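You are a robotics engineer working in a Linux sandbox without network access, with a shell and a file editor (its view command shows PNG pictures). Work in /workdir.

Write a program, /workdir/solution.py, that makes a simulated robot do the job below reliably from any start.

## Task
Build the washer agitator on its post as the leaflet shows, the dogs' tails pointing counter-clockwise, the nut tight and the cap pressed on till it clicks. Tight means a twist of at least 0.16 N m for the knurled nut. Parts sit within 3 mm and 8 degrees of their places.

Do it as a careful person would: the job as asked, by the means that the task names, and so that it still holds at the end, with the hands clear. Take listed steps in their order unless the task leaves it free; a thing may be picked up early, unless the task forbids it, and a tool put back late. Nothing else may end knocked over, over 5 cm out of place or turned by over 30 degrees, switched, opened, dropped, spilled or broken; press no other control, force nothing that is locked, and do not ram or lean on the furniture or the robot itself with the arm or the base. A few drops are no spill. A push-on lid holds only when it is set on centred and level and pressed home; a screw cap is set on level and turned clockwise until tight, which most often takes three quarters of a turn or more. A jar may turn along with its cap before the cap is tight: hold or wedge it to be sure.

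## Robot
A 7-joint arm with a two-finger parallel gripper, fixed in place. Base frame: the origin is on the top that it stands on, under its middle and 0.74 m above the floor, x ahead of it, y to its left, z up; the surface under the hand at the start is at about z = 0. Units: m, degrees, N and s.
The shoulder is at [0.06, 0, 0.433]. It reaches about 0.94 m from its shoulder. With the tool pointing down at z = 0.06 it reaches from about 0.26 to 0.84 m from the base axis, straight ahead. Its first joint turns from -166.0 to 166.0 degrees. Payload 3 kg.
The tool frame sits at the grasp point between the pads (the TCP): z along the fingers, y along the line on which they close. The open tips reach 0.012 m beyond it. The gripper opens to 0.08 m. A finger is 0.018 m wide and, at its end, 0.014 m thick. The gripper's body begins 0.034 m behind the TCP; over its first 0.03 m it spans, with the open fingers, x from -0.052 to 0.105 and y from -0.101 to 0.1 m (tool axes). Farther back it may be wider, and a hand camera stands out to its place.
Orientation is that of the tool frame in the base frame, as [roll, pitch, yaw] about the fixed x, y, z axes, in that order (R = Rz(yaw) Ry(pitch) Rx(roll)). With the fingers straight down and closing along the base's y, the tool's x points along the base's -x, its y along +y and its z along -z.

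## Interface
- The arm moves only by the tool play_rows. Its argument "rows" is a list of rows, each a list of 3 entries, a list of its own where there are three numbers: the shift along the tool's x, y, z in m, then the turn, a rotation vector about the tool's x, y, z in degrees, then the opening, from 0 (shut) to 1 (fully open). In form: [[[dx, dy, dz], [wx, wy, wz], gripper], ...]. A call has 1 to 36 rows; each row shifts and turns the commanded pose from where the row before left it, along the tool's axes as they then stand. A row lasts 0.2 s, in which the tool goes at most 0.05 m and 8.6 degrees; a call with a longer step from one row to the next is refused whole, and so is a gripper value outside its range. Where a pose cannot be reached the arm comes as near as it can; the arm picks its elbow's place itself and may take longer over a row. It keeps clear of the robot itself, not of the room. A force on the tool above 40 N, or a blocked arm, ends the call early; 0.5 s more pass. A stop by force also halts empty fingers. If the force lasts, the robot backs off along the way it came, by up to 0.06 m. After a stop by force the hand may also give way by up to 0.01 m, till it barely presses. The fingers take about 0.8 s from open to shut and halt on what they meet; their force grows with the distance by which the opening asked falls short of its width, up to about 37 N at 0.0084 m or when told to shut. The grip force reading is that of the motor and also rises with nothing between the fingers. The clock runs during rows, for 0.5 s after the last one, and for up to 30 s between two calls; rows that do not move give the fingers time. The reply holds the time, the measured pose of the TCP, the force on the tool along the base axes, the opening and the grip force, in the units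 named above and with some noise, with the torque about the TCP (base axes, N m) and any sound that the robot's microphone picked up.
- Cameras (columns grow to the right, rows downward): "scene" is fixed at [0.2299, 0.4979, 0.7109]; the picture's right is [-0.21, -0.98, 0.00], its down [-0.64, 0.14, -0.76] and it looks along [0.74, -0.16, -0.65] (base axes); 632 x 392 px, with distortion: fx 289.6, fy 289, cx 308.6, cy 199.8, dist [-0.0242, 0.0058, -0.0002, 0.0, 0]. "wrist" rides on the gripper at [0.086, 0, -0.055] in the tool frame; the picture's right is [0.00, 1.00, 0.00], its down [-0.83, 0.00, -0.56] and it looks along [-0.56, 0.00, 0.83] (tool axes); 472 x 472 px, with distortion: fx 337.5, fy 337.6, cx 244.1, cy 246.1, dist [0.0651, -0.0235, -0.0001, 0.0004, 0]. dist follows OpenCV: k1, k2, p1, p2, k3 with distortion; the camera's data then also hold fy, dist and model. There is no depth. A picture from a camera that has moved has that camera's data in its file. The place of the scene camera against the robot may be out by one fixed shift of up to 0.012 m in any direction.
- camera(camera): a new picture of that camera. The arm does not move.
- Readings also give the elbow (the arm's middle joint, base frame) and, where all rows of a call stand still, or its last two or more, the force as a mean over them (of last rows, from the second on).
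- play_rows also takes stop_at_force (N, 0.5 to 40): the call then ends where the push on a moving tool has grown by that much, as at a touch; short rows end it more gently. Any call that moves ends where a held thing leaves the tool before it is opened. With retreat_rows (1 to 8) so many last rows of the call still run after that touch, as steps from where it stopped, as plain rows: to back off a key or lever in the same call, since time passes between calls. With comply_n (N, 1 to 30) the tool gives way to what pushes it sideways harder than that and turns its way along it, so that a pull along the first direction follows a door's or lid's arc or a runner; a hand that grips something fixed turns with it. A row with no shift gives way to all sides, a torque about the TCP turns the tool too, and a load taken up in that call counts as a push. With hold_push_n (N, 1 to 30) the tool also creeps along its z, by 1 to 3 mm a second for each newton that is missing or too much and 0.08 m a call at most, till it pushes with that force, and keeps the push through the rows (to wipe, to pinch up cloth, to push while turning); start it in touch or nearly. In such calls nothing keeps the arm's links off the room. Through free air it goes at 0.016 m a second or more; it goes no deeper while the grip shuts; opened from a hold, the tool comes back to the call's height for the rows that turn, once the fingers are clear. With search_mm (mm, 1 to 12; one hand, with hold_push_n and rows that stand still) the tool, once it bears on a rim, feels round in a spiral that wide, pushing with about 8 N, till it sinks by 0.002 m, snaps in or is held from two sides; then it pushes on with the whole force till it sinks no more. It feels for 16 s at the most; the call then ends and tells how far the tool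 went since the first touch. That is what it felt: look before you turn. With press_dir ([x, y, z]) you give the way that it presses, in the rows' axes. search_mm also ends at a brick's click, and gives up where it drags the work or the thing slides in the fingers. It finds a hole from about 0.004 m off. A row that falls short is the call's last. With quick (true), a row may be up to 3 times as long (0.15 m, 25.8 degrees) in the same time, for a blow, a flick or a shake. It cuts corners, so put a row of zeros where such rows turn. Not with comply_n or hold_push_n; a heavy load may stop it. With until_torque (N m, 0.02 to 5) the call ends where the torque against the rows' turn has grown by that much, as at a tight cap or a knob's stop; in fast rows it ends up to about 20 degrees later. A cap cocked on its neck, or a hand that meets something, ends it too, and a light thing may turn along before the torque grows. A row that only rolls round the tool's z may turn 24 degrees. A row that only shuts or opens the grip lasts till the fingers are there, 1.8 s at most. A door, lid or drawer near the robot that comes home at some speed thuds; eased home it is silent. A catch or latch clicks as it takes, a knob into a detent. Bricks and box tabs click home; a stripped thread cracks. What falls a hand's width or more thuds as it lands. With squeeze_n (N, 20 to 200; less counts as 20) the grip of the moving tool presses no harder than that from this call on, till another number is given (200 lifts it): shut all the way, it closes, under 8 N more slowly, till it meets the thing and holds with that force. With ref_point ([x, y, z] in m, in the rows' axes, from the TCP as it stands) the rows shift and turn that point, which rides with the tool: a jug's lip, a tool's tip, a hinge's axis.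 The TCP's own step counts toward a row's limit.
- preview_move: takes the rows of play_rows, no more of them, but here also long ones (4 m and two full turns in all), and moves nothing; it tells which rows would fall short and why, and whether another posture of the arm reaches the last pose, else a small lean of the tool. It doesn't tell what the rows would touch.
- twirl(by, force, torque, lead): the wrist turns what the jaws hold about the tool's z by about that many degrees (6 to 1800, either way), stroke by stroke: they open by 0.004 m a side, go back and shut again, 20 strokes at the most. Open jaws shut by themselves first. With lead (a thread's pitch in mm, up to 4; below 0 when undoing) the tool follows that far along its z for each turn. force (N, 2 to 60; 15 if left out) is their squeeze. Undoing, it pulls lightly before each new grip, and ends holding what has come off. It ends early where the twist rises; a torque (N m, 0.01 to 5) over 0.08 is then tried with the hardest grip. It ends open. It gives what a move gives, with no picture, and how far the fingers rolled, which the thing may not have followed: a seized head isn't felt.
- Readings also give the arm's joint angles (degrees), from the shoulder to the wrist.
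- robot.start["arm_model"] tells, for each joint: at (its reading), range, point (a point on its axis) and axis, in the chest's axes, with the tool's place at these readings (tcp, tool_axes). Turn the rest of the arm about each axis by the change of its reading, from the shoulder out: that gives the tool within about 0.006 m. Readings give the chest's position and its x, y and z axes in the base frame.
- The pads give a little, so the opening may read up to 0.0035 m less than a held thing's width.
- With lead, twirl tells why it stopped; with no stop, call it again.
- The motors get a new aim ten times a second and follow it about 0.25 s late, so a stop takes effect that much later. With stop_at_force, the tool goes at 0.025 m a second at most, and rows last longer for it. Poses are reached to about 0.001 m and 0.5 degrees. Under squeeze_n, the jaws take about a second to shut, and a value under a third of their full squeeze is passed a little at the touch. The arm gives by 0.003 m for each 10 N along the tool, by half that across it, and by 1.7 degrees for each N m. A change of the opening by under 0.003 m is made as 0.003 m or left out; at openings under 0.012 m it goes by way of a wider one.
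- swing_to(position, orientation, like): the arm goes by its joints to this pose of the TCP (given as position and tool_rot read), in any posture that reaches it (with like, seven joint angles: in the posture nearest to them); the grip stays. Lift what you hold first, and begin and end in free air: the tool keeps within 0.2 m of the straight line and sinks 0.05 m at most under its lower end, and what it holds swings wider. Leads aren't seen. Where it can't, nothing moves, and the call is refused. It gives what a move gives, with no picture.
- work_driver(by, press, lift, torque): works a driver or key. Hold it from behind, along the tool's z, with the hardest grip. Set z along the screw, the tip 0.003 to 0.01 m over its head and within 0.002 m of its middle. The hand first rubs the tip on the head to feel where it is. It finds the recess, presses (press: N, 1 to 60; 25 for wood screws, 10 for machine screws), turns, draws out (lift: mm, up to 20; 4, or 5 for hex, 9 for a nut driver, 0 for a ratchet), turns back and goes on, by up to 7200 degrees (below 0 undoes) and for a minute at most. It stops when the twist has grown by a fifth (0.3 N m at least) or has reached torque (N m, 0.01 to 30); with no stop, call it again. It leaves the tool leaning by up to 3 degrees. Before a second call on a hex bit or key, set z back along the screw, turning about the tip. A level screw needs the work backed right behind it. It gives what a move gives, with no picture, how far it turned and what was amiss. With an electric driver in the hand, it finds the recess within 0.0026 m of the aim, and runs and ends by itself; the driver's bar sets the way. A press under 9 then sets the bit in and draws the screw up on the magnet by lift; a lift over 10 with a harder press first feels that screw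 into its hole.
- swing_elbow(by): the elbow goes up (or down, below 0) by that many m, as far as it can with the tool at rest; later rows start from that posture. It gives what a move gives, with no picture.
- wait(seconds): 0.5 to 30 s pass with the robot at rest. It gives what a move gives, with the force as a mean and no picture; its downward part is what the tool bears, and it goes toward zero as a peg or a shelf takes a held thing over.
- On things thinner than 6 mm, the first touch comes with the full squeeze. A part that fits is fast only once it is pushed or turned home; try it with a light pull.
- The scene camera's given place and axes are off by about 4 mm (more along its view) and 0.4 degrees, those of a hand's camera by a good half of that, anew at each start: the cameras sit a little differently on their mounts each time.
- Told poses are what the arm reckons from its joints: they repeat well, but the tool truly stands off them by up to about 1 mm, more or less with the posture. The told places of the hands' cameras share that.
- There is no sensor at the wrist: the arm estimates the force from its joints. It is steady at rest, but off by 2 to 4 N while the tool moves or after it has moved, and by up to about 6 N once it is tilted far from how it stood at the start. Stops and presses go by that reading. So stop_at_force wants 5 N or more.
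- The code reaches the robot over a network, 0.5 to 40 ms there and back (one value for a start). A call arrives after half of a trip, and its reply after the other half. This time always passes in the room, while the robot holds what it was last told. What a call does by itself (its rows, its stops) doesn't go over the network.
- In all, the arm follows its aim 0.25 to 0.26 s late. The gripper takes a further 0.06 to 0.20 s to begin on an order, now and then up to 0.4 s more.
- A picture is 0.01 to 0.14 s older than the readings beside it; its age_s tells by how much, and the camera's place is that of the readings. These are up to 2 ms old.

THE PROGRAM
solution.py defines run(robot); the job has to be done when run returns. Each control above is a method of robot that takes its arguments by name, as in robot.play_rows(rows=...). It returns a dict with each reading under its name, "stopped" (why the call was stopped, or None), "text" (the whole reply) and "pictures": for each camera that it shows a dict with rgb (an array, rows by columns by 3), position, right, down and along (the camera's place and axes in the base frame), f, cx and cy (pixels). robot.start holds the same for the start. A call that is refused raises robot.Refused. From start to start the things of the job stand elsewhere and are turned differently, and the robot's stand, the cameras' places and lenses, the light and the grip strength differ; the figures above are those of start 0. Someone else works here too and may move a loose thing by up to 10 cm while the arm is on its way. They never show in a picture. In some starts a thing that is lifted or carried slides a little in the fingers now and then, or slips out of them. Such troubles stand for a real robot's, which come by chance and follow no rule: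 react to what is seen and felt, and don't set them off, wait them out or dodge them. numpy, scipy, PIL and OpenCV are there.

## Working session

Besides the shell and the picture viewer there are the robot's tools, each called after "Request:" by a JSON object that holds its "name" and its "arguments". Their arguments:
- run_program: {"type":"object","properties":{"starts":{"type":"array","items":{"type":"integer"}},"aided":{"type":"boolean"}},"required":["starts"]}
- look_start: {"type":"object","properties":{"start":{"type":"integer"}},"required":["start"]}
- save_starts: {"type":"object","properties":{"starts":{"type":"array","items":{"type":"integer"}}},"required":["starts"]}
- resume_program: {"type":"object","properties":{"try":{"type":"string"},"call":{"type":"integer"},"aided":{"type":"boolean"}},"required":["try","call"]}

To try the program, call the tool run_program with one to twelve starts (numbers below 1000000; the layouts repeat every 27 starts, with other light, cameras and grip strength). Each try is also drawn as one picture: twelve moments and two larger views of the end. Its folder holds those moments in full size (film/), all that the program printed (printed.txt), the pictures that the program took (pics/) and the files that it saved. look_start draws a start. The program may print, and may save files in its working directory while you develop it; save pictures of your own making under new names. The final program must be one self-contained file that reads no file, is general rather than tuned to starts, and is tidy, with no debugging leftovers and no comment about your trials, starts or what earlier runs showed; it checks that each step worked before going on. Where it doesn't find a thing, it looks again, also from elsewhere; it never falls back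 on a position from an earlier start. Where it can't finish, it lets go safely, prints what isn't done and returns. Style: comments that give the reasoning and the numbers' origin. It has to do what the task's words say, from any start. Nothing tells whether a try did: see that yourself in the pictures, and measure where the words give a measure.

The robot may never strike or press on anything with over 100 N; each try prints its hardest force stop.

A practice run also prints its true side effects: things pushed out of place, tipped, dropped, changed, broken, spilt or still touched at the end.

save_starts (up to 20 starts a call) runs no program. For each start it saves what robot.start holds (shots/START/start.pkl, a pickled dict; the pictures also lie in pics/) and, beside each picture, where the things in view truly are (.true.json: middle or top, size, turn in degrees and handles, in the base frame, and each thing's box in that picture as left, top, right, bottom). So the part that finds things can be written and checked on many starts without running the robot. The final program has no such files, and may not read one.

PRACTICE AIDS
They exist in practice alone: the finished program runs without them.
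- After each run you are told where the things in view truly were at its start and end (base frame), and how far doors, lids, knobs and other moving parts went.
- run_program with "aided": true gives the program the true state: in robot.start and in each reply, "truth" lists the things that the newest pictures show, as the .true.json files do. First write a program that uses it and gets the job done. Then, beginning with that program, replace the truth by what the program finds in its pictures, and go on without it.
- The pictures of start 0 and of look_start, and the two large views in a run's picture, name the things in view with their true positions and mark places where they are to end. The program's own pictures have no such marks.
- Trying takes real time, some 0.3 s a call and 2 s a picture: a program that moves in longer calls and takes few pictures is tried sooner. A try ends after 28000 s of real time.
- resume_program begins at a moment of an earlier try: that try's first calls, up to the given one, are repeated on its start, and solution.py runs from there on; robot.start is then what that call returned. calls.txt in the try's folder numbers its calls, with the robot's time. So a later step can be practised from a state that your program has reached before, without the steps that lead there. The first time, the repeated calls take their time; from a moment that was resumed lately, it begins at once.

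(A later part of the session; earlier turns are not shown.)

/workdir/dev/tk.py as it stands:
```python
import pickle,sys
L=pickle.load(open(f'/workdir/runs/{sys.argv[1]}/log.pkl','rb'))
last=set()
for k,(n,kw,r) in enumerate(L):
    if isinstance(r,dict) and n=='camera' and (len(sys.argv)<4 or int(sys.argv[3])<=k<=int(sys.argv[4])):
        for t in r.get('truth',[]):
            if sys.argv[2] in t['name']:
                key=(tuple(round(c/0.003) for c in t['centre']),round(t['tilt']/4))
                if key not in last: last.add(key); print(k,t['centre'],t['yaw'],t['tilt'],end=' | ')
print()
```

```bash
cd /workdir && f(){ awk -v a="#$2 " -v b="#$3 " 'index($0,a){p=1} p{print} index($0,b)&&p&&/play_/{exit}' runs/$1/notes.txt | cut -c1-190; echo; }; f 026_start1 120 126; cd dev; python3 tk.py 026_start1 ring 0 60; python3 tk.py 026_start12 ring 0 60; python3 tk.py 026_start0 keeper 0 340; cat rp.py
```

```text
 L135 #120 et dog m0.71 p[539.8 58.5 81.8] yaw90.4 lean0.8 d[-0.5 0.0 -0.5] r[0.  0.7 0.3]
 L136 #120 et cam m0.69 p[540.5 29.9 59.5] yaw0.1 lean0.0 d[-0.2 -0.0 0.9] r[ 0.  -0.   0.1]
  #121 play_ 3  t180.7 p[532.5 57.6 98.7] F[-1.4, -1.0, -0.9] o25.5 g38.9  
  #122 play_ 6 {'stop_at_force': 6} t182.0 p[532.5 58.1 92.0] F[0.9, -0.8, -0.9] o25.5 g38.3  stopped in row 4: TOUCH
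  #123 play_ 4 {'hold_push_n': 10, 'search_mm': 2.5} t189.0 p[531.8 60.5 79.7] F[1.3, -2.4, 0.7] o25.5 g38.8  the tool went since the first touch: [-0.0006, 0.002, 0.0003] | stopped in row 4
 L137 #124 et dog m0.56 p[539.4 60.0 62.3] yaw90.4 lean2.1 d[0.3 -0.0 -0.3] r[-0.  -1.7 -0.3]
 L138 #124 et dog m0.58 p[539.4 60.1 62.0] yaw90.5 lean2.7 d[0.2 -0.0 -0.6] r[-0.  -2.2 -0.2]
  #125 play_ 7 {'stop_at_force': 8} t191.0 p[532.7 56.6 98.9] F[0.9, -1.3, -2.3] o25.5 g38.5  
 L139 #126 et dog m0.76 p[540.1 58.0 80.9] yaw89.6 lean0.9 d[-1.1 0.1 -0.9] r[ 0.   1.2 -0.4]
 L140 #126 et cam m0.70 p[539.8 30.4 59.6] yaw1.0 lean0.0 d[-0.9 0.5 1.0] r[-0.   0.   1.1]
  #127 play_ 3  t192.2 p[531.5 55.9 99.9] F[1.1, 0.9, -2.0] o25.5 g38.9  
  #128 play_ 6 {'stop_at_force': 6} t193.6 p[531.5 56.1 93.0] F[1.1, -0.6, 0.2] o25.5 g39.3  stopped in row 4: TOUCH
  #129 play_ 4 {'hold_push_n': 10, 'search_mm': 2.5} t198.7 p[531.6 58.5 79.5] F[1.2, -2.0, 0.6] o25.5 g39.2  the tool went since the first touch: [-0.0004, 0.0024, -0.0134] | stopped in row
 L141 #130 et dog m0.35 p[539.3 59.8 61.3] yaw92.0 lean0.9 d[0.0 0.0 -0.1] r[-0.  -0.6 -0.1]
 L142 #130 et dog m0.32 p[539.3 59.6 61.5] yaw92.2 lean1.4 d[0.2 -0.0 0.0] r[ 0.  -1.2  0.1]
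  #131 play_ 1  t199.7 p[531.6 58.5 79.4] F[1.4, -2.0, -0.6] o35.5 g0.0  
  #132 play_ 8  t201.8 p[531.5 71.2 148.3] F[0.5, 0.7, -2.4] o35.5 g0.0  
  #133 play_ 1  t203.3 p[531.5 71.2 148.2] F[0.5, 0.7, -2.4] o80.1 g0.2  
  #134 swing 0  t204.9 p[540.7 96.0 154.7] F[0.1, -1.0, -0.6] o80.1 g0.0 [19, 29, 0, 123, -35, 54, -29] 
 L143 #135 et dog m0.96 p[542.7 57.9 63.6] yaw88.7 lean0.0 d[-0.5 -3.4 0.0] r[ 0.  -0.  -2.3]
install ratchet dog
inspect ratchet dog
  #136 swing 0  t207.3 p[743.5 -21.3 167.8] F[0.2, 0.4, -1.9] o80.1 g0.1 [7, 56, -2, 71, -26, 76, -43] 
 L144 #137 et dog m0.33 p[721.0 -59.1 0.3] yaw3.7 lean0.0 d[-4.7 -0.4 0.0] r[ 0.  -0.   3.7]
 L145 #137 et dog m0.43 p[730.0 -58.7 0.3] yaw49.4 lean0.0 d[0.6 -1.0 0.0] r[0.  0.  4.4]
 L146 #137 et dog m0.36 p[730.8 -58.0 0.3] yaw70.1 lean0.0 d[-0.6 -3.5 -0.0] r[  0.    0.  -19.9]
 L147 #137 et dog m0.31 p[730.3 -52.4 0.3] yaw125.1 lean0.0 d[-0.1 -1.7 -0.0] r[ 0.  -0.  -9.9]
 L148 #137 et dog m0.34 p[721.1 -47.9 0.3] yaw-159.6 lean0.0 d[-6.0 0.9 0.0] r[-0.  -0.  20.4]
 L149 #137 et dog m0.70 p[719.8 -47.7 0.3] yaw-119.1 lean0.0 d[-3.6 2.0 0.0] r[-0.  -0.  15.9]
 L150 #137 et dog m0.57 p[720.1 -49.1 0.3] yaw-113.7 lean0.0 d[-1.4 3.9 0.0] r[ -0.   -0.  -23.7]
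 L151 #137 et dog m0.46 p[719.9 -53.0 0.3] yaw-51.6 lean0.0 d[-2.5 3.8 0.0] r[-0.  -0.  -6.6]
 L152 #137 et dog m0.39 p[727.6 -60.0 0.3] yaw16.1 lean0.0 d[1.2 -1.3 0.0] r[ 0.   0.  16.1]
 L153 #137 et dog m0.76 p[729.3 -58.5 0.3] yaw42.5 lean0.0 d[-0.6 -1.2 0.0] r[ 0.  -0.  -2.5]
 L154 #137 et dog m0.53 p[732.2 -55.1 0.3] yaw77.1 lean0.0 d[0.8 -1.3 -0.0] r[  0.    0.  -12.9]
 L155 #137 et dog m0.19 p[730.2 -51.9 0.3] yaw131.2 lean0.0 d[0.2 -1.6 -0.0] r[ 0.   0.  -3.8]
 L156 #137 et dog m0.25 p[720.8 -47.7 0.3] yaw-163.9 lean0.0 d[-5.7 1.1 0.0] r[-0.  -0.  16.1]
 L157 #137 et dog m0.75 p[720.2 -48.5 0.3] yaw-136.9 lean0.0 d[-2.7 1.7 -0.0] r[-0.  -0.  -1.9]
 L158 #137 et dog m0.51 p[719.0 -49.9 0.3] yaw-110.2 lean0.0 d[-2.4 3.8 0.0] r[ -0.   -0.  -20.2]
 L159 #137 et dog m0.10 p[723.6 -57.9 0.3] yaw-47.4 lean0.0 d[0.7 -0.7 0.0] r[ 0.   0.  -2.4]
 L160 #137 et dog m0.42 p[727.7 -60.0 0.3] yaw14.6 lean0.0 d[1.3 -1.3 -0.0] r[ 0.   0.  14.6]
 L161 #137 et dog m0.72 p[729.1 -58.2 0.3] yaw42.3 lean0.0 d[-0.8 -0.9 -0.0] r[ 0.  -0.  -2.7]
 L162 #137 et dog m0.48 p[732.2 -55.1 0.3] yaw77.5 lean0.0 d[0.8 -1.4 -0.0] r[  0.   -0.  -12.5]
 L163 #137 et dog m0.26 p[729.4 -49.9 0.3] yaw131.6 lean0.0 d[-0.5 0.3 -0.0] r[-0.  -0.  -3.4]
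 L164 #137 et dog m0.30 p[721.0 -48.9 0.3] yaw-164.6 lean0.0 d[-5.4 -0.1 0.0] r[-0.  -0.  15.4]
 L165 #137 et dog m0.75 p[720.1 -48.6 0.3] yaw-136.1 lean0.0 d[-2.8 1.6 -0.0] r[-0.  -0.  -1.1]
 L166 #137 et dog m0.43 p[719.0 -50.0 0.3] yaw-110.7 lean0.0 d[-2.5 3.7 -0.0] r[ -0.    0.  -20.7]
 L167 #137 et dog m0.31 p[723.3 -55.6 0.3] yaw-46.3 lean0.0 d[0.4 1.6 -0.0] r[-0.  -0.  -1.3]
 L168 #137 et dog m0.57 p[730.2 -59.5 0.3] yaw20.7 lean0.0 d[3.0 -0.8 0.0] r[ 0.   0.  20.7]
 L169 #137 et dog m0.59 p[730.4 -59.5 0.3] yaw22.6 lean0.0 d[0.0 -2.8 -0.0] r[  0.    0.  -22.4]
 L170 #137 et dog m0.39 p[732.7 -55.0 0.3] yaw74.0 lean0.0 d[1.4 -2.0 0.0] r[  0.   0. -16.]
 L171 #137 et dog m0.15 p[722.6 -48.1 0.3] yaw140.4 lean0.0 d[-6.8 1.7 0.0] r[-0.  -0.   5.4]
 L172 #137 et dog m0.47 p[720.9 -48.4 0.3] yaw-165.2 lean0.0 d[-4.8 0.4 0.0] r[-0.  -0.  14.8]
 L173 #137 et dog m0.57 p[719.6 -47.9 0.3] yaw-139.6 lean0.0 d[-2.8 2.8 0.0] r[-0.  -0.  -4.6]
 L174 #137 et dog m0.46 p[719.4 -48.5 0.3] yaw-99.6 lean0.0 d[-2.0 6.0 0.0] r[-0.  -0.  -9.6]
 L175 #137 et dog m0.41 p[720.3 -58.0 0.3] yaw-51.4 lean0.0 d[-3.1 -0.3 -0.0] r[ 0.  -0.  -6.4]
 L176 #137 ed nut m0.96 p[696.8 0.0 0.3] yaw-0.0 lean0.0 d[1.8 2.9 0.0] r[ 0.  0. -0.]
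  #138 swing 0  t210.1 p[722.3 -54.3 72.5] F[1.2, 0.2, -1.1] o80.1 g0.0 [-5, 52, 1, 95, -1, 32, -49] 
 L177 #139 et dog m0.25 p[728.0 -58.3 0.3] yaw22.2 lean0.0 d[2.7 -1.4 0.0] r[-0.   0.  22.2]
 L178 #139 et dog m0.29 p[729.8 -57.6 0.3] yaw65.0 lean0.0 d[0.8 -1.6 0.0] r[-0. -0. 20.]
 L179 #139 et dog m0.46 p[731.0 -55.9 0.3] yaw76.8 lean0.0 d[0.1 -3.2 -0.0] r[  0.   -0.  -13.2]
 L180 #139 et dog m0.21 p[731.9 -54.7 0.3] yaw113.8 lean0.0 d[1.9 -5.8 -0.0] r[ -0.    0.  -21.2]
 L181 #139 et dog m0.50 p[719.6 -47.4 0.3] yaw-156.3 lean0.0 d[-7.1 -0.5 -0.0] r[-0.  -0.  23.7]
 L182 #139 et dog m0.88 p[719.2 -47.8 0.3] yaw-119.0 lean0.0 d[-3.7 0.1 0.0] r[ 0. -0. 16.]
 L183 #139 et dog m0.84 p[719.2 -47.9 0.3] yaw-118.0 lean0.0 d[-1.8 3.4 -0.0] r[  0.  -0. -28.]
 L184 #139 et dog m0.49 p[719.2 -48.1 0.3] yaw-54.5 lean0.0 d[-2.7 6.9 0.0] r[-0.  -0.  -9.5]
 L185 #139 et dog m0.41 p[727.3 -58.1 0.3] yaw23.3 lean0.0 d[1.3 -1.1 0.0] r[-0.   0.  23.3]
 L186 #139 et dog m0.38 p[730.5 -57.0 0.3] yaw41.9 lean0.0 d[1.1 -1.5 0.0] r[ 0.   0.  -3.1]
 L187 #139 et dog m0.38 p[726.8 -56.3 0.3] yaw80.6 lean0.0 d[-4.1 -4.3 -0.0] r[ 0.  -0.  -9.4]
 L188 #139 et dog m0.18 p[728.4 -51.6 0.3] yaw115.9 lean0.0 d[-1.0 -3.1 -0.0] r[ -0.   -0.  -19.1]
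 L189 #139 et dog m0.31 p[727.8 -44.6 0.3] yaw174.2 lean0.0 d[1.8 2.4 0.0] r[-0.   0.  -5.8]
 L190 #139 et dog m0.56 p[719.6 -48.2 0.3] yaw-125.0 lean0.0 d[-2.8 0.2 -0.0] r[ 0. -0. 10.]
 L191 #139 et dog m0.36 p[717.9 -52.2 0.3] yaw-91.4 lean0.0 d[-3.0 -0.3 -0.0] r[ 0.   0.  -1.4]
 L192 #139 et dog m0.26 p[717.1 -57.1 0.3] yaw-66.2 lean0.0 d[-5.3 -1.6 -0.0] r[  0.    0.  -21.2]
 L193 #139 et dog m0.34 p[727.4 -57.5 0.3] yaw8.8 lean0.0 d[1.4 -0.5 0.0] r[-0.   0.   8.8]
 L194 #139 et dog m0.33 p[730.6 -56.8 0.3] yaw47.7 lean0.0 d[1.1 -1.4 0.0] r[-0.   0.   2.7]
 L195 #139 et dog m0.43 p[727.0 -56.2 0.3] yaw77.6 lean0.0 d[-3.9 -4.3 -0.0] r[  0.   -0.  -12.4]
 L196 #139 et dog m0.19 p[728.4 -51.6 0.3] yaw115.3 lean0.0 d[-1.1 -3.1 -0.0] r[  0.    0.  -19.7]
 L197 #139 et dog m0.28 p[727.3 -42.7 0.3] yaw-165.3 lean0.0 d[1.3 4.3 0.0] r[-0.   0.  14.7]
 L198 #139 et dog m0.57 p[719.7 -48.3 0.3] yaw-126.7 lean0.0 d[-2.7 0.2 -0.0] r[-0.  -0.   8.3]
 L199 #139 et dog m0.49 p[718.8 -48.4 0.3] yaw-116.6 lean0.0 d[-2.2 3.6 -0.0] r[ -0.    0.  -26.6]
 L200 #139 et dog m0.53 p[717.5 -57.7 0.3] yaw-50.2 lean0.0 d[-4.9 -2.2 -0.0] r[-0.   0.  -5.2]
 L201 #139 et dog m0.40 p[728.2 -58.3 0.3] yaw19.2 lean0.0 d[1.5 -1.4 -0.0] r[-0.   0.  19.2]
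 L202 #139 et dog m0.44 p[729.4 -59.0 0.3] yaw23.8 lean0.0 d[-0.5 -4.0 -0.0] r[  0.    0.  -21.2]
 L203 #139 et dog m0.28 p[731.6 -54.7 0.3] yaw68.2 lean0.0 d[0.7 -3.4 0.0] r[  0.    0.  -21.8]
 L204 #139 et dog m0.24 p[720.7 -47.5 0.3] yaw156.3 lean0.0 d[-8.2 0.5 -0.0] r[-0.  -0.  21.3]
 L205 #139 et dog m0.71 p[719.4 -47.7 0.3] yaw-150.5 lean0.0 d[-5.8 -0.7 -0.0] r[-0.  -0.  29.5]
 L206 #139 et dog m0.71 p[719.2 -48.0 0.3] yaw-141.5 lean0.0 d[-2.7 0.9 -0.0] r[ 0.  -0.  -6.5]
 L207 #139 et dog m0.49 p[719.2 -48.0 0.3] yaw-112.1 lean0.0 d[-1.7 4.7 0.0] r[  0.   -0.  -22.1]
 L208 #139 et dog m0.46 p[719.2 -48.1 0.3] yaw-52.6 lean0.0 d[-3.7 7.9 0.0] r[-0.  -0.  -7.6]
pick ratchet dog 
  grip cost 1.3 heading 61 tilt 10
  #140 play_ 1  t215.5 p[722.2 -54.1 72.2] F[1.8, 0.1, -1.1] o45.1 g0.2  
  #141 swing 0  t219.7 p[719.0 -62.6 85.0] F[1.7, 0.5, -1.8] o45.1 g0.0 [-6, 50, 0, 99, 20, 29, 95] 
 L209 #142 et dog m0.97 p[719.3 -48.0 0.3] yaw-120.3 lean0.0 d[0.1 0.1 -0.0] r[-0.  -0.  -1.3]
  #143 play_ 6  t221.5 p[722.1 -57.1 50.4] F[1.2, -0.3, 2.0] o45.1 g0.1  
  #144 play_ 9 {'stop_at_force': 8} t223.8 p[725.2 -52.0 16.0] F[2.7, -0.9, 0.0] o45.1 g0.1  
 L210 #145 et dog m0.92 p[719.2 -48.0 0.3] yaw-120.2 lean0.0 d[0.1 -0.0 0.0] r[ 0.  -0.   0.1]
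  #146 play_ 1  t225.3 p[725.2 -52.0 16.0] F[2.7, -0.9, 0.2] o25.5 g39.0  
  #147 play_ 7  t227.2 p[721.6 -58.3 66.8] F[0.3, 0.0, -2.3] o25.5 g39.5  
 L211 #148 et dog m0.84 p[716.2 -53.9 52.0] yaw-119.9 lean0.2 d[1.2 0.8 0.8] r[ 0.  -0.   0.2]
  #149 swing 0  t229.4 p[548.5 0.6 169.0] F[2.2, -0.6, -0.5] o25.5 g38.9 [0, 20, 0, 138, 24, 25, 68] 
set_on 
  #150 play_ 4 {'stop_at_force': 8} t230.8 p[548.7 0.4 168.9] F[2.2, -0.7, -0.5] o25.5 g38.7  
 L212 #151 et dog m0.66 p[541.7 0.7 153.6] yaw-90.2 lean0.9 d[-0.5 0.0 -0.2] r[-0.  1. -0.]
 L213 #151 et cam m0.79 p[540.7 29.2 58.7] yaw-4.2 lean0.0 d[0.0 -0.7 0.1] r[-0.  -0.  -4.1]
  #152 play_ 3  t232.0 p[546.4 -1.3 169.3] F[2.4, -0.7, 0.3] o25.5 g39.2  
  #153 play_ 18 {'stop_at_force': 8} t236.1 p[546.2 -0.5 97.8] F[2.1, 1.2, 0.5] o25.5 g38.9  
 L214 #154 et dog m0.68 p[539.3 0.6 82.1] yaw-93.8 lean1.5 d[0.0 0.0 -0.7] r[ 0.  -1.6  0.1]
 L215 #154 et cam m0.73 p[540.6 29.3 59.5] yaw-4.2 lean0.0 d[-0.1 -0.6 0.9] r[-0.  -0.  -4.1]
  #155 play_ 3  t237.3 p[546.3 0.0 98.2] F[1.6, 0.1, -2.2] o25.5 g38.8  
  #156 play_ 6 {'stop_at_force': 6} t239.3 p[546.7 -0.1 80.1] F[2.5, -0.8, 0.7] o25.5 g39.3  stopped in row 6: TOUCH
 L216 #157 et dog m0.35 p[539.4 0.3 63.8] yaw-94.4 lean0.1 d[-0.4 0.0 -0.5] r[ 0.  0. -0.]
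 L217 #157 et dog m0.38 p[539.3 -0.8 62.8] yaw-94.1 lean0.3 d[-1.5 0.0 -1.5] r[0.  0.3 0.2]
  #158 play_ 1  t240.3 p[546.6 0.0 80.0] F[2.9, 0.5, 0.0] o35.5 g0.1  
  #159 play_ 8  t242.4 p[545.0 -12.0 148.8] F[3.0, 0.0, -0.9] o35.5 g0.0  
  #160 play_ 1  t243.7 p[545.0 -12.0 148.7] F[3.0, 0.0, -0.9] o79.7 g0.0  
  #161 swing 0  t245.4 p[556.4 -36.2 154.4] F[2.0, 1.6, 0.0] o79.7 g0.1 [-12, 29, 0, 123, 39, 52, 32] 
 L218 #162 et dog m0.92 p[538.0 1.1 63.5] yaw-94.8 lean0.0 d[0.3 -0.5 0.0] r[ 0.   0.  -0.6]
install ratchet dog
inspect ratchet dog
  #163 swing 0  t247.8 p[827.3 4.6 167.1] F[1.3, 0.1, -1.5] o79.7 g0.1 [-5, 59, 0, 70, 44, 54, 72] 
 L219 #164 et dog m0.51 p[835.2 40.8 0.3] yaw15.3 lean0.0 d[3.3 0.2 -0.0] r[ 0.   0.  15.3]
 L220 #164 et dog m0.87 p[835.7 40.7 0.3] yaw40.3 lean0.0 d[0.1 -1.0 0.0] r[ 0.   0.  -4.7]
 L221 #164 et dog m0.59 p[835.8 40.7 0.3] yaw76.0 lean0.0 d[-1.8 -4.2 -0.0] r[  0.  -0. -14.]
 L222 #164 et dog m0.44 p[835.9 41.5 0.3] yaw123.9 lean0.0 d[-0.7 -7.1 0.0] r[  0.   -0.  -11.1]
 L223 #164 et dog m0.26 p[830.9 54.5 0.3] yaw-164.8 lean0.0 d[-2.4 3.9 0.0] r[-0.  -0.  15.2]
 L224 #164 et dog m0.45 p[827.8 52.4 0.3] yaw-125.8 lean0.0 d[-1.7 2.7 0.0] r[-0.  -0.   9.2]
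 L225 #164 et dog m0.24 p[825.6 51.2 0.3] yaw-107.2 lean0.0 d[-2.0 4.8 0.0] r[ -0.   -0.  -17.2]
 L226 #164 et dog m0.44 p[835.2 40.9 0.3] yaw-40.0 lean0.0 d[6.6 -1.7 -0.0] r[0. 0. 5.]
 L227 #164 et dog m0.63 p[835.4 40.7 0.3] yaw20.1 lean0.0 d[2.8 0.0 -0.0] r[ 0.   0.  20.1]
 L228 #164 et dog m0.60 p[835.8 41.3 0.3] yaw38.6 lean0.0 d[-0.3 -0.8 -0.0] r[ 0.  -0.  -6.4]
 L229 #164 et dog m0.20 p[837.0 45.3 0.3] yaw76.6 lean0.0 d[-0.5 -0.3 0.0] r[  0.   -0.  -13.4]
 L230 #164 et dog m0.23 p[837.2 48.1 0.3] yaw136.0 lean0.0 d[1.2 -1.0 -0.0] r[0. 0. 1.]
 L231 #164 et dog m0.60 p[830.7 53.9 0.3] yaw-160.9 lean0.0 d[-1.8 3.3 0.0] r[-0.  -0.  19.1]
 L232 #164 et dog m0.66 p[826.7 51.9 0.3] yaw-138.8 lean0.0 d[-2.3 2.8 0.0] r[-0.  -0.  -3.8]
 L233 #164 et dog m0.27 p[828.3 49.6 0.3] yaw-98.7 lean0.0 d[0.7 4.0 0.0] r[-0.   0.  -8.7]
 L234 #164 et dog m0.31 p[830.6 41.1 0.3] yaw-37.7 lean0.0 d[1.6 -1.0 0.0] r[0.  0.  7.3]
 L235 #164 et dog m0.52 p[835.2 40.4 0.3] yaw15.1 lean0.0 d[2.7 -0.2 -0.0] r[-0.   0.  15.1]
 L236 #164 et dog m0.58 p[835.6 41.5 0.3] yaw37.7 lean0.0 d[-0.5 -0.6 -0.0] r[-0.  -0.  -7.3]
 L237 #164 et dog m0.27 p[835.9 41.7 0.3] yaw81.5 lean0.0 d[-1.6 -3.9 0.0] r[ 0.  -0.  -8.5]
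 L238 #164 et dog m0.18 p[836.8 48.7 0.3] yaw139.2 lean0.0 d[0.7 -0.5 0.0] r[0.  0.  4.2]
 L239 #164 et dog m0.58 p[830.7 53.9 0.3] yaw-160.2 lean0.0 d[-1.8 3.3 0.0] r[-0.  -0.  19.8]
 L240 #164 et dog m0.55 p[826.7 51.7 0.3] yaw-136.0 lean0.0 d[-2.4 2.6 -0.0] r[-0. -0. -1.]
 L241 #164 et dog m0.28 p[829.6 49.3 0.3] yaw-96.4 lean0.0 d[2.0 3.6 -0.0] r[-0.   0.  -6.4]
 L242 #164 et dog m0.20 p[830.6 40.8 0.3] yaw-39.8 lean0.0 d[1.5 -1.3 0.0] r[0.  0.  5.2]
 L243 #164 et dog m0.68 p[835.6 40.7 0.3] yaw12.5 lean0.0 d[2.4 0.0 0.0] r[ 0.   0.  12.5]
 L244 #164 et dog m0.74 p[836.3 41.2 0.3] yaw23.4 lean0.0 d[-0.3 -1.4 -0.0] r[ -0.    0.  -21.6]
 L245 #164 et dog m0.46 p[836.1 41.3 0.3] yaw84.0 lean0.0 d[-1.4 -5.0 -0.0] r[ 0. -0. -6.]
 L246 #164 et dog m0.15 p[835.6 43.3 0.3] yaw130.9 lean0.0 d[-0.0 -6.3 -0.0] r[ 0.   0.  -4.1]
 L247 #164 et dog m0.47 p[827.7 51.9 0.3] yaw-165.9 lean0.0 d[-4.1 1.3 0.0] r[-0.  -0.  14.1]
 L248 #164 et dog m0.47 p[827.7 51.3 0.3] yaw-143.1 lean0.0 d[-0.8 2.7 0.0] r[-0.  -0.  -8.1]
 L249 #164 et dog m0.41 p[832.2 39.5 0.3] yaw-90.9 lean0.0 d[4.6 -5.4 0.0] r[ 0.   0.  -0.9]
 L250 #164 et dog m0.47 p[835.2 40.8 0.3] yaw-39.6 lean0.0 d[5.7 -0.8 -0.0] r[0.  0.  5.4]
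 L251 #164 et dog m0.46 p[883.0 110.4 0.3] yaw-16.2 lean0.0 d[-4.0 -1.8 -0.0] r[  0.   -0.  -16.2]
 L252 #164 et dog m0.32 p[892.1 120.0 0.3] yaw50.2 lean0.0 d[1.4 6.8 0.0] r[-0.   0.   5.2]
 L253 #164 et dog m0.42 p[892.4 119.7 0.3] yaw112.0 lean0.0 d[-0.2 3.2 0.0] r[-0. -0. 22.]
 L254 #164 et dog m0.84 p[892.3 120.7 0.3] yaw138.6 lean0.0 d[0.7 0.4 0.0] r[-0.  -0.   3.6]
 L255 #164 et dog m0.42 p[891.9 121.5 0.3] yaw163.6 lean0.0 d[3.5 -0.7 0.0] r[ -0.    0.  -16.4]
 L256 #164 et dog m0.35 p[891.7 120.6 0.3] yaw-139.0 lean0.0 d[7.0 -0.6 0.0] r[ 0.  0. -4.]
 L257 #164 et dog m0.42 p[879.6 113.6 0.3] yaw-72.6 lean0.0 d[-3.1 -4.3 -0.0] r[ 0.  -0.  17.4]
 L258 #164 et dog m0.46 p[879.4 110.7 0.3] yaw-48.2 lean0.0 d[-4.2 -3.5 -0.0] r[ 0.  -0.  -3.2]
  #165 swing 0  t252.5 p[829.2 45.7 72.2] F[1.8, -0.5, 0.3] o79.7 g0.0 [2, 73, 3, 54, -3, 53, -40] 
 L259 #166 et dog m0.54 p[835.3 40.6 0.3] yaw24.9 lean0.0 d[2.4 -2.9 -0.0] r[ 0.  -0.  24.9]
 L260 #166 et dog m0.92 p[835.7 40.6 0.3] yaw39.6 lean0.0 d[-0.9 -3.8 -0.0] r[ 0.  -0.  -5.4]
 L261 #166 et dog m0.53 p[835.8 40.9 0.3] yaw65.9 lean0.0 d[-2.8 -6.8 -0.0] r[  0.    0.  -24.1]
< truncated lines 166-828 >
...t dog m0.39 p[895.4 120.8 0.3] yaw38.7 lean0.0 d[-5.6 2.4 0.0] r[-0.  -0.  -6.3]
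 L756 #338 et dog m0.44 p[907.2 124.6 0.3] yaw107.4 lean0.0 d[4.3 2.9 0.0] r[-0.   0.  17.4]
 L757 #338 et dog m0.51 p[908.7 127.4 0.3] yaw123.8 lean0.0 d[6.7 1.9 -0.0] r[ -0.    0.  -11.2]
 L758 #338 et dog m0.31 p[905.4 129.1 0.3] yaw170.4 lean0.0 d[6.8 1.7 0.0] r[-0.   0.  -9.6]
 L759 #338 et dog m0.31 p[894.9 120.6 0.3] yaw-131.1 lean0.0 d[-0.1 -5.8 -0.0] r[0.  0.  3.9]
 L760 #338 et dog m0.47 p[895.3 124.4 0.3] yaw-73.2 lean0.0 d[2.3 1.3 0.0] r[-0.   0.  16.8]
 L761 #338 et dog m0.53 p[894.9 120.3 0.3] yaw-44.3 lean0.0 d[0.9 1.0 -0.0] r[-0.   0.   0.7]
 L762 #338 et dog m0.26 p[899.1 116.4 0.3] yaw-16.0 lean0.0 d[1.1 -1.0 0.0] r[  0.   0. -16.]
 L763 #338 et dog m0.11 p[902.3 119.5 0.3] yaw47.4 lean0.0 d[0.9 0.6 0.0] r[-0.   0.   2.4]
 L764 #338 et dog m0.61 p[906.7 126.9 0.3] yaw103.2 lean0.0 d[3.8 4.5 0.0] r[-0.   0.  13.2]
 L765 #338 et dog m0.46 p[906.7 126.0 0.3] yaw125.6 lean0.0 d[5.2 0.1 0.0] r[-0.   0.  -9.4]
 L766 #338 et dog m0.21 p[902.0 126.3 0.3] yaw166.7 lean0.0 d[4.1 -1.1 0.0] r[  0.    0.  -13.3]
 L767 #338 et dog m0.13 p[894.7 126.4 0.3] yaw-128.5 lean0.0 d[0.3 0.5 0.0] r[-0.   0.   6.5]
 L768 #338 et dog m0.71 p[896.8 124.6 0.3] yaw-76.5 lean0.0 d[3.8 2.2 0.0] r[-0.   0.  13.5]
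 L769 #338 et dog m0.61 p[898.3 120.9 0.3] yaw-57.7 lean0.0 d[3.8 2.0 -0.0] r[ -0.    0.  -12.7]
 L770 #338 et dog m0.21 p[898.3 117.2 0.3] yaw-6.1 lean0.0 d[0.3 -0.2 0.0] r[ 0.   0.  -6.1]
 L771 #338 et dog m0.11 p[902.7 121.4 0.3] yaw45.5 lean0.0 d[1.2 2.5 -0.0] r[-0.   0.   0.5]
 L772 #338 et dog m0.62 p[906.6 126.9 0.3] yaw102.7 lean0.0 d[3.7 4.5 0.0] r[-0.   0.  12.7]
 L773 #338 et dog m0.61 p[907.1 126.3 0.3] yaw122.2 lean0.0 d[5.6 0.3 0.0] r[ -0.    0.  -12.8]
 L774 #338 et dog m0.23 p[902.1 126.1 0.3] yaw167.6 lean0.0 d[4.1 -1.3 0.0] r[  0.    0.  -12.4]
 L775 #338 et dog m0.10 p[894.9 126.9 0.3] yaw-135.0 lean0.0 d[0.4 1.0 -0.0] r[-0.  0. -0.]
 L776 #338 et dog m0.66 p[896.7 124.6 0.3] yaw-76.1 lean0.0 d[3.8 2.2 -0.0] r[-0.   0.  13.9]
 L777 #338 et dog m0.47 p[899.0 120.3 0.3] yaw-44.9 lean0.0 d[4.6 1.4 -0.0] r[-0.   0.   0.1]
 L778 #338 et dog m0.32 p[894.9 120.4 0.3] yaw2.1 lean0.0 d[-3.8 3.0 -0.0] r[-0.  -0.   2.1]
 L779 #338 et dog m0.33 p[907.2 123.8 0.3] yaw54.6 lean0.0 d[5.3 4.4 0.0] r[-0.   0.   9.6]
 L780 #338 et dog m0.70 p[910.3 127.9 0.3] yaw97.1 lean0.0 d[7.3 4.8 0.0] r[-0.   0.   7.1]
 L781 #338 et dog m0.47 p[906.1 129.0 0.3] yaw122.5 lean0.0 d[5.1 2.6 0.0] r[ -0.    0.  -12.5]
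 L782 #338 et dog m0.18 p[900.5 126.5 0.3] yaw177.9 lean0.0 d[3.2 -0.9 -0.0] r[ 0.   0.  -2.1]
 L783 #338 et dog m0.27 p[892.5 125.4 0.3] yaw-127.2 lean0.0 d[-1.4 0.0 0.0] r[-0.  -0.   7.8]
 L784 #338 et dog m0.56 p[895.5 124.2 0.3] yaw-95.6 lean0.0 d[2.5 2.5 -0.0] r[-0.   0.  -5.6]
 L785 #338 et dog m0.43 p[898.8 120.2 0.3] yaw-54.7 lean0.0 d[3.9 1.8 -0.0] r[-0.   0.  -9.7]
  #339 swing 0  t537.9 p[870.6 144.1 61.9] F[0.3, -0.1, -2.7] o80.1 g0.0 [11, 78, 1, 53, -48, 31, -100] 
 L786 #340 et dog m0.24 p[898.6 119.5 0.3] yaw-16.7 lean0.0 d[-2.2 0.2 0.0] r[  0.   -0.  -16.7]
 L787 #340 et dog m0.56 p[910.3 127.8 0.3] yaw58.1 lean0.0 d[5.7 7.6 -0.0] r[-0.   0.  13.1]
 L788 #340 et dog m0.79 p[910.3 127.7 0.3] yaw116.7 lean0.0 d[3.8 4.2 0.0] r[-0.   0.  26.7]
 L789 #340 et dog m1.00 p[910.3 127.9 0.3] yaw123.6 lean0.0 d[4.7 0.6 -0.0] r[ -0.    0.  -11.4]
 L790 #340 et dog m0.64 p[910.3 127.8 0.3] yaw157.5 lean0.0 d[8.0 -1.4 -0.0] r[ -0.    0.  -22.5]
 L791 #340 et dog m0.22 p[901.3 126.6 0.3] yaw-132.2 lean0.0 d[2.8 -1.6 0.0] r[0.  0.  2.8]
 L792 #340 et dog m0.39 p[895.4 124.4 0.3] yaw-75.3 lean0.0 d[-1.2 -0.5 0.0] r[-0.  -0.  14.7]
 L793 #340 et dog m0.40 p[895.4 120.6 0.3] yaw-44.7 lean0.0 d[-2.2 -0.6 -0.0] r[ 0.  -0.   0.3]
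 L794 #340 et dog m0.20 p[900.3 119.3 0.3] yaw-9.6 lean0.0 d[-1.2 0.0 0.0] r[-0.  -0.  -9.6]
 L795 #340 et dog m0.06 p[903.7 119.4 0.3] yaw46.1 lean0.0 d[-1.3 -1.3 0.0] r[ 0.  -0.   1.1]
 L796 #340 et dog m0.59 p[909.5 127.7 0.3] yaw105.0 lean0.0 d[2.9 3.5 -0.0] r[-0.  0. 15.]
 L797 #340 et dog m0.55 p[909.7 127.7 0.3] yaw120.5 lean0.0 d[4.6 -0.1 -0.0] r[  0.    0.  -14.5]
 L798 #340 et dog m0.16 p[901.7 128.5 0.3] yaw167.1 lean0.0 d[0.1 -0.7 -0.0] r[  0.    0.  -12.9]
 L799 #340 et dog m0.15 p[895.7 125.0 0.3] yaw-114.7 lean0.0 d[-2.3 -2.7 0.0] r[ 0.  -0.  20.3]
 L800 #340 et dog m0.54 p[896.3 124.3 0.3] yaw-74.9 lean0.0 d[-0.3 0.1 0.0] r[ 0.  -0.  15.1]
 L801 #340 et dog m0.52 p[898.3 121.1 0.3] yaw-59.3 lean0.0 d[0.2 0.4 0.0] r[ -0.   -0.  -14.3]
 L802 #340 et dog m0.16 p[900.4 119.5 0.3] yaw-8.5 lean0.0 d[-1.1 0.2 0.0] r[-0.  -0.  -8.5]
 L803 #340 et dog m0.20 p[905.4 127.0 0.3] yaw53.7 lean0.0 d[0.3 6.3 -0.0] r[-0.   0.   8.7]
 L804 #340 et dog m0.58 p[906.8 126.9 0.3] yaw103.5 lean0.0 d[0.3 2.6 0.0] r[-0.  -0.  13.5]
 L805 #340 et dog m0.63 p[908.3 126.8 0.3] yaw119.8 lean0.0 d[3.2 -0.9 0.0] r[  0.    0.  -15.2]
 L806 #340 et dog m0.15 p[901.8 128.7 0.3] yaw171.3 lean0.0 d[0.2 -0.5 0.0] r[ 0.   0.  -8.7]
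 L807 #340 et dog m0.06 p[897.1 126.7 0.3] yaw-133.3 lean0.0 d[-1.0 -1.1 0.0] r[ 0.  -0.   1.7]
 L808 #340 et dog m0.56 p[896.4 124.3 0.3] yaw-75.2 lean0.0 d[-0.2 0.1 0.0] r[ 0.  -0.  14.8]
 L809 #340 et dog m0.41 p[898.8 119.9 0.3] yaw-43.3 lean0.0 d[0.8 -0.8 -0.0] r[0.  0.  1.7]
 L810 #340 et dog m0.25 p[907.7 123.5 0.3] yaw4.6 lean0.0 d[5.4 4.3 0.0] r[-0.   0.   4.6]
 L811 #340 et dog m0.63 p[910.3 127.8 0.3] yaw67.7 lean0.0 d[4.7 6.6 -0.0] r[-0.   0.  22.7]
 L812 #340 et dog m0.89 p[910.3 127.8 0.3] yaw97.5 lean0.0 d[3.8 2.9 -0.0] r[-0.   0.   7.5]
 L813 #340 et dog m0.72 p[910.3 127.9 0.3] yaw112.0 lean0.0 d[5.7 -0.3 -0.0] r[ -0.   0. -23.]
 L814 #340 et dog m0.53 p[910.3 127.8 0.3] yaw169.9 lean0.0 d[9.4 -1.4 -0.0] r[  0.    0.  -10.1]
 L815 #340 et dog m0.19 p[894.2 125.2 0.3] yaw-125.3 lean0.0 d[-3.3 -2.1 0.0] r[ 0.  -0.   9.7]
 L816 #340 et dog m0.54 p[895.1 124.0 0.3] yaw-95.8 lean0.0 d[-1.5 0.5 0.0] r[ 0.  -0.  -5.8]
 L817 #340 et dog m0.32 p[897.8 121.0 0.3] yaw-65.2 lean0.0 d[-0.7 0.8 -0.0] r[  0.    0.  -20.2]
relocate ratchet dog 
TROUBLE in relocate: there is no way to grip the ratchet dog
PRINT ratchet dog: there is no way to grip the ratchet dog
empty_hand
  #341 play_ 8  t542.7 p[835.8 163.8 119.2] F[2.9, -2.0, -2.9] o80.1 g0.1  
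  #342 play_ 1  t543.4 p[835.9 163.8 119.1] F[2.8, -2.0, -2.9] o80.1 g0.1  
  #343 play_ 1  t544.1 p[835.9 163.8 119.2] F[2.8, -2.0, -2.9] o80.1 g0.0  
resume_on_post ratchet dog
survey_again ratchet dog
  #344 swing 0  t547.1 p[541.2 29.8 400.2] F[2.5, -0.2, -0.5] o80.1 g0.1 [7, -9, -4, 134, -1, 55, 0] 
  #345 swing 0  t550.3 p[541.0 29.4 399.9] F[1.3, -0.1, -1.2] o80.1 g0.0 [-1, -9, 4, 134, 1, 55, 104] 
  #347 swing 0  t552.4 p[541.1 29.6 399.7] F[1.5, -0.5, -1.5] o80.1 g0.0 [3, -9, 0, 134, 0, 55, 45] 
  #349 swing 0  t554.5 p[541.0 29.8 400.6] F[1.1, -1.1, -0.6] o80.1 g0.0 [7, -9, -4, 134, 0, 55, -14] 
  #351 swing 0  t556.7 p[541.2 29.0 400.3] F[1.8, -1.3, -1.6] o80.1 g0.1 [6, -9, -3, 134, 0, 56, -75] 
  #353 swing 0  t558.8 p[541.2 29.8 400.0] F[1.7, -1.0, -0.5] o80.1 g0.0 [6, -9, -3, 134, -1, 56, -134] 
  #355 swing 0  t560.9 p[541.0 29.7 399.6] F[-0.2, 0.0, -1.2] o80.1 g0.0 [6, -9, -2, 134, -1, 55, -195] 
  parts eper[597 -146]  dog[908 126] cap[383 218] uger[390 7]  nut[695 -0]
inspect ratchet dog
  #357 swing 0  t571.6 p[890.5 93.2 167.0] F[1.4, -0.2, 0.2] o80.1 g0.0 [3, 69, -2, 53, 43, 46, 96] 
 L818 #358 et dog m0.26 p[899.2 118.5 0.3] yaw-0.2 lean0.0 d[1.2 0.9 -0.0] r[-0.   0.  -0.2]
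 L819 #358 et dog m0.30 p[907.8 123.7 0.3] yaw55.3 lean0.0 d[6.1 5.2 0.0] r[-0.   0.  10.3]
 L820 #358 et dog m0.43 p[909.9 126.9 0.3] yaw107.0 lean0.0 d[6.2 5.0 -0.0] r[-0.  0. 17.]
 L821 #358 et dog m0.87 p[910.6 127.8 0.3] yaw123.8 lean0.0 d[7.9 2.3 0.0] r[ -0.    0.  -11.2]
 L822 #358 et dog m0.38 p[905.6 128.9 0.3] yaw168.5 lean0.0 d[6.2 1.3 0.0] r[ -0.    0.  -11.5]
 L823 #358 et dog m0.27 p[902.1 126.9 0.3] yaw-137.5 lean0.0 d[6.4 0.4 0.0] r[-0.   0.  -2.5]
 L824 #358 et dog m0.45 p[895.6 124.3 0.3] yaw-74.3 lean0.0 d[1.9 1.0 -0.0] r[-0.   0.  15.7]
 L825 #358 et dog m0.45 p[898.5 120.3 0.3] yaw-37.3 lean0.0 d[3.8 0.7 -0.0] r[-0.   0.   7.7]
 L826 #358 et dog m0.32 p[898.5 116.4 0.3] yaw-18.5 lean0.0 d[-0.2 -1.2 0.0] r[  0.   -0.  -18.5]
 L827 #358 et dog m0.24 p[904.2 122.4 0.3] yaw61.0 lean0.0 d[2.0 3.3 0.0] r[-0.  0. 16.]
 L828 #358 et dog m0.61 p[906.9 126.8 0.3] yaw103.7 lean0.0 d[3.2 4.2 0.0] r[-0.   0.  13.7]
 L829 #358 et dog m0.59 p[906.9 125.7 0.3] yaw125.5 lean0.0 d[4.7 -0.3 0.0] r[-0.   0.  -9.5]
 L830 #358 et dog m0.28 p[902.2 125.8 0.3] yaw169.7 lean0.0 d[3.5 -1.8 0.0] r[  0.    0.  -10.3]
 L831 #358 et dog m0.25 p[895.3 127.1 0.3] yaw-118.1 lean0.0 d[0.1 1.0 0.0] r[-0.   0.  16.9]
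 L832 #358 et dog m0.73 p[896.9 124.3 0.3] yaw-76.2 lean0.0 d[3.2 1.8 0.0] r[-0.   0.  13.8]
 L833 #358 et dog m0.62 p[899.0 120.0 0.3] yaw-53.4 lean0.0 d[3.9 1.0 -0.0] r[-0.   0.  -8.4]
 L834 #358 et dog m0.15 p[900.5 116.9 0.3] yaw-0.8 lean0.0 d[1.9 -0.7 -0.0] r[ 0.   0.  -0.8]
 L835 #358 et dog m0.19 p[904.9 122.6 0.3] yaw49.7 lean0.0 d[2.7 3.5 -0.0] r[-0.   0.   4.7]
 L836 #358 et dog m0.66 p[906.8 126.7 0.3] yaw103.2 lean0.0 d[3.2 4.2 0.0] r[-0.   0.  13.2]
 L837 #358 et dog m0.61 p[906.9 125.9 0.3] yaw122.7 lean0.0 d[4.7 -0.2 0.0] r[  0.    0.  -12.3]
 L838 #358 et dog m0.32 p[902.3 125.7 0.3] yaw170.5 lean0.0 d[3.6 -1.8 0.0] r[ 0.   0.  -9.5]
 L839 #358 et dog m0.15 p[894.7 125.5 0.3] yaw-135.7 lean0.0 d[-0.4 -0.6 0.0] r[ 0.  -0.  -0.7]
 L840 #358 et dog m0.64 p[896.9 124.3 0.3] yaw-75.8 lean0.0 d[3.2 1.8 0.0] r[-0.   0.  14.2]
 L841 #358 et dog m0.57 p[899.2 120.1 0.3] yaw-47.5 lean0.0 d[4.0 1.0 -0.0] r[-0.   0.  -2.5]
 L842 #358 et dog m0.32 p[904.4 122.5 0.3] yaw1.2 lean0.0 d[5.0 4.9 -0.0] r[-0.   0.   1.2]
 L843 #358 et dog m0.32 p[907.8 123.8 0.3] yaw53.1 lean0.0 d[5.1 4.2 -0.0] r[-0.   0.   8.1]
 L844 #358 et dog m0.79 p[910.6 127.8 0.3] yaw96.6 lean0.0 d[6.9 4.5 0.0] r[-0.   0.   6.6]
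 L845 #358 et dog m0.49 p[906.3 128.3 0.3] yaw120.4 lean0.0 d[4.6 1.8 0.0] r[ -0.    0.  -14.6]
 L846 #358 et dog m0.20 p[905.0 128.6 0.3] yaw172.9 lean0.0 d[7.1 1.1 -0.0] r[-0.   0.  -7.1]
 L847 #358 et dog m0.33 p[893.0 124.4 0.3] yaw-126.4 lean0.0 d[-1.7 -1.2 0.0] r[ 0.  -0.   8.6]
 L848 #358 et dog m0.57 p[895.9 124.0 0.3] yaw-95.4 lean0.0 d[2.2 2.2 -0.0] r[-0.   0.  -5.4]
 L849 #358 et dog m0.43 p[899.0 120.0 0.3] yaw-54.5 lean0.0 d[3.4 1.5 -0.0] r[-0.   0.  -9.5]
  #359 swing 0  t578.1 p[871.1 143.0 61.3] F[1.8, -2.5, -2.3] o80.1 g0.0 [13, 78, -3, 53, -44, 29, -102] 
 L850 #360 et dog m0.27 p[898.9 119.8 0.3] yaw-17.1 lean0.0 d[-2.3 0.3 0.0] r[  0.   -0.  -17.1]
 L851 #360 et dog m0.55 p[910.6 128.2 0.3] yaw55.9 lean0.0 d[5.7 7.8 -0.0] r[-0.   0.  10.9]
 L852 #360 et dog m0.81 p[910.7 128.1 0.3] yaw117.1 lean0.0 d[3.8 4.4 0.0] r[-0.   0.  27.1]
 L853 #360 et dog m1.00 p[910.6 128.3 0.3] yaw123.8 lean0.0 d[4.7 0.8 -0.0] r[ -0.    0.  -11.2]
 L854 #360 et dog m0.60 p[910.6 128.2 0.3] yaw168.7 lean0.0 d[8.0 -1.2 -0.0] r[ -0.    0.  -11.3]
 L855 #360 et dog m0.19 p[901.6 127.0 0.3] yaw-133.1 lean0.0 d[2.7 -1.5 0.0] r[0.  0.  1.9]
 L856 #360 et dog m0.34 p[895.3 124.6 0.3] yaw-73.2 lean0.0 d[-1.6 -0.6 0.0] r[-0.  -0.  16.8]
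 L857 #360 et dog m0.38 p[895.5 120.9 0.3] yaw-44.6 lean0.0 d[-2.5 -0.6 0.0] r[ 0.  -0.   0.4]
 L858 #360 et dog m0.13 p[900.2 120.0 0.3] yaw-12.7 lean0.0 d[-1.8 0.5 0.0] r[ -0.   -0.  -12.7]
 L859 #360 et dog m0.20 p[911.3 117.8 0.3] yaw57.0 lean0.0 d[5.9 -3.2 -0.0] r[ 0.  0. 12.]
 L860 #360 et dog m0.62 p[909.8 128.1 0.3] yaw104.8 lean0.0 d[2.9 3.6 -0.0] r[-0.   0.  14.8]
 L861 #360 et dog m0.48 p[909.9 128.1 0.3] yaw120.7 lean0.0 d[4.5 0.1 -0.0] r[  0.    0.  -14.3]
 L862 #360 et dog m0.15 p[902.1 129.0 0.3] yaw167.2 lean0.0 d[0.2 -0.4 0.0] r[  0.    0.  -12.8]
 L863 #360 et dog m0.14 p[895.6 125.0 0.3] yaw-111.5 lean0.0 d[-2.8 -3.0 0.0] r[ 0.  -0.  23.5]
 L864 #360 et dog m0.58 p[896.7 124.7 0.3] yaw-76.0 lean0.0 d[-0.3 0.2 0.0] r[ 0. -0. 14.]
 L865 #360 et dog m0.45 p[898.2 121.3 0.3] yaw-59.2 lean0.0 d[-0.3 0.3 0.0] r[ -0.   -0.  -14.2]
 L866 #360 et dog m0.06 p[900.8 119.7 0.3] yaw-1.6 lean0.0 d[-1.1 0.3 0.0] r[-0.  -0.  -1.6]
 L867 #360 et dog m0.17 p[905.9 127.7 0.3] yaw52.3 lean0.0 d[0.4 6.7 0.0] r[-0.   0.   7.3]
 L868 #360 et dog m0.53 p[907.2 127.3 0.3] yaw102.3 lean0.0 d[0.3 2.8 -0.0] r[-0.  -0.  12.3]
 L869 #360 et dog m0.44 p[907.4 126.5 0.3] yaw122.5 lean0.0 d[1.9 -1.5 0.0] r[  0.    0.  -12.5]
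 L870 #360 et dog m0.14 p[902.0 128.4 0.3] yaw169.5 lean0.0 d[0.1 -1.0 0.0] r[  0.    0.  -10.5]
 L871 #360 et dog m0.27 p[899.4 121.4 0.3] yaw-122.8 lean0.0 d[1.0 -6.6 0.0] r[ 0.  -0.  12.2]
 L872 #360 et dog m0.55 p[896.7 124.7 0.3] yaw-74.8 lean0.0 d[-0.2 0.3 0.0] r[ 0.  -0.  15.2]
 L873 #360 et dog m0.39 p[899.1 120.4 0.3] yaw-43.5 lean0.0 d[0.7 -0.6 -0.0] r[0.  0.  1.5]
 L874 #360 et dog m0.22 p[908.2 123.7 0.3] yaw1.4 lean0.0 d[5.6 4.2 0.0] r[-0.   0.   1.4]
 L875 #360 et dog m0.58 p[910.7 128.2 0.3] yaw56.0 lean0.0 d[4.8 6.8 0.0] r[-0.  0. 11.]
 L876 #360 et dog m0.87 p[910.6 128.3 0.3] yaw100.4 lean0.0 d[3.7 3.2 -0.0] r[-0.   0.  10.4]
 L877 #360 et dog m0.66 p[910.6 128.3 0.3] yaw118.1 lean0.0 d[5.7 -0.2 0.0] r[ -0.    0.  -16.9]
 L878 #360 et dog m0.55 p[910.6 128.2 0.3] yaw169.2 lean0.0 d[9.4 -1.2 -0.0] r[  0.    0.  -10.8]
 L879 #360 et dog m0.15 p[894.8 125.4 0.3] yaw-126.4 lean0.0 d[-3.2 -2.1 0.0] r[ 0.  -0.   8.6]
 L880 #360 et dog m0.52 p[895.5 124.4 0.3] yaw-95.5 lean0.0 d[-1.5 0.6 0.0] r[-0.  -0.  -5.5]
 L881 #360 et dog m0.34 p[899.1 121.7 0.3] yaw-60.1 lean0.0 d[0.2 1.3 -0.0] r[ -0.    0.  -15.1]
relocate ratchet dog 
TROUBLE in relocate: there is no way to grip the ratchet dog
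PRINT ratchet dog: there is no way to grip the ratchet dog
TROUBLE in install: the ratchet dog could not be put in its place
PRINT Stopped, because the ratchet dog could not be put in its place. Not done: ratchet dog, dog keeper, spiral auger, knurled nut, cap.
empty_hand
  #361 play_ 8  t583.0 p[836.0 161.7 120.3] F[1.7, -2.4, -2.2] o80.1 g0.0  
  #362 play_ 1  t583.7 p[836.0 161.7 120.1] F[1.6, -2.4, -2.3] o80.1 g0.0  
  #363 play_ 1  t584.4 p[836.0 161.7 120.2] F[1.6, -2.5, -2.3] o80.1 g0.0  
  #364 play_ 5  t585.9 p[836.3 162.4 169.5] F[1.9, -0.5, -1.6] o80.1 g0.0  

3 [0.779, 0.159, 0.005] 9.0 0 | 28 [0.764, 0.181, 0.005] 9.0 0 | 33 [0.729, 0.234, 0.005] 9.0 0 | 59 [0.722, 0.26, 0.045] 9.0 0 | 
3 [0.598, 0.068, 0.005] 109.0 0 | 31 [0.649, 0.0, 0.005] 113.0 0 | 
3 [0.704, 0.087, 0.008] 168.0 0 | 305 [0.719, 0.033, 0.008] 171.0 0 | 310 [0.727, 0.006, 0.008] 173.0 0 | 336 [0.734, 0.033, 0.048] 173.0 0 | 
# replay a recorded run through the current sources: python3 rp.py RUN [patch.py]
import sys,os
os.environ['REPLAY']='1'
from mod import *
import mod
G=vars(mod)
if len(sys.argv)>2: exec(open(sys.argv[2]).read(),G)
exec(compile(open('/workdir/dev/rec.py').read(),'rec','exec'),G)
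r=Replay(sys.argv[1]); os.makedirs('/workdir/tmp/rp',exist_ok=True); os.chdir('/workdir/tmp/rp')
G['run'](r)
```

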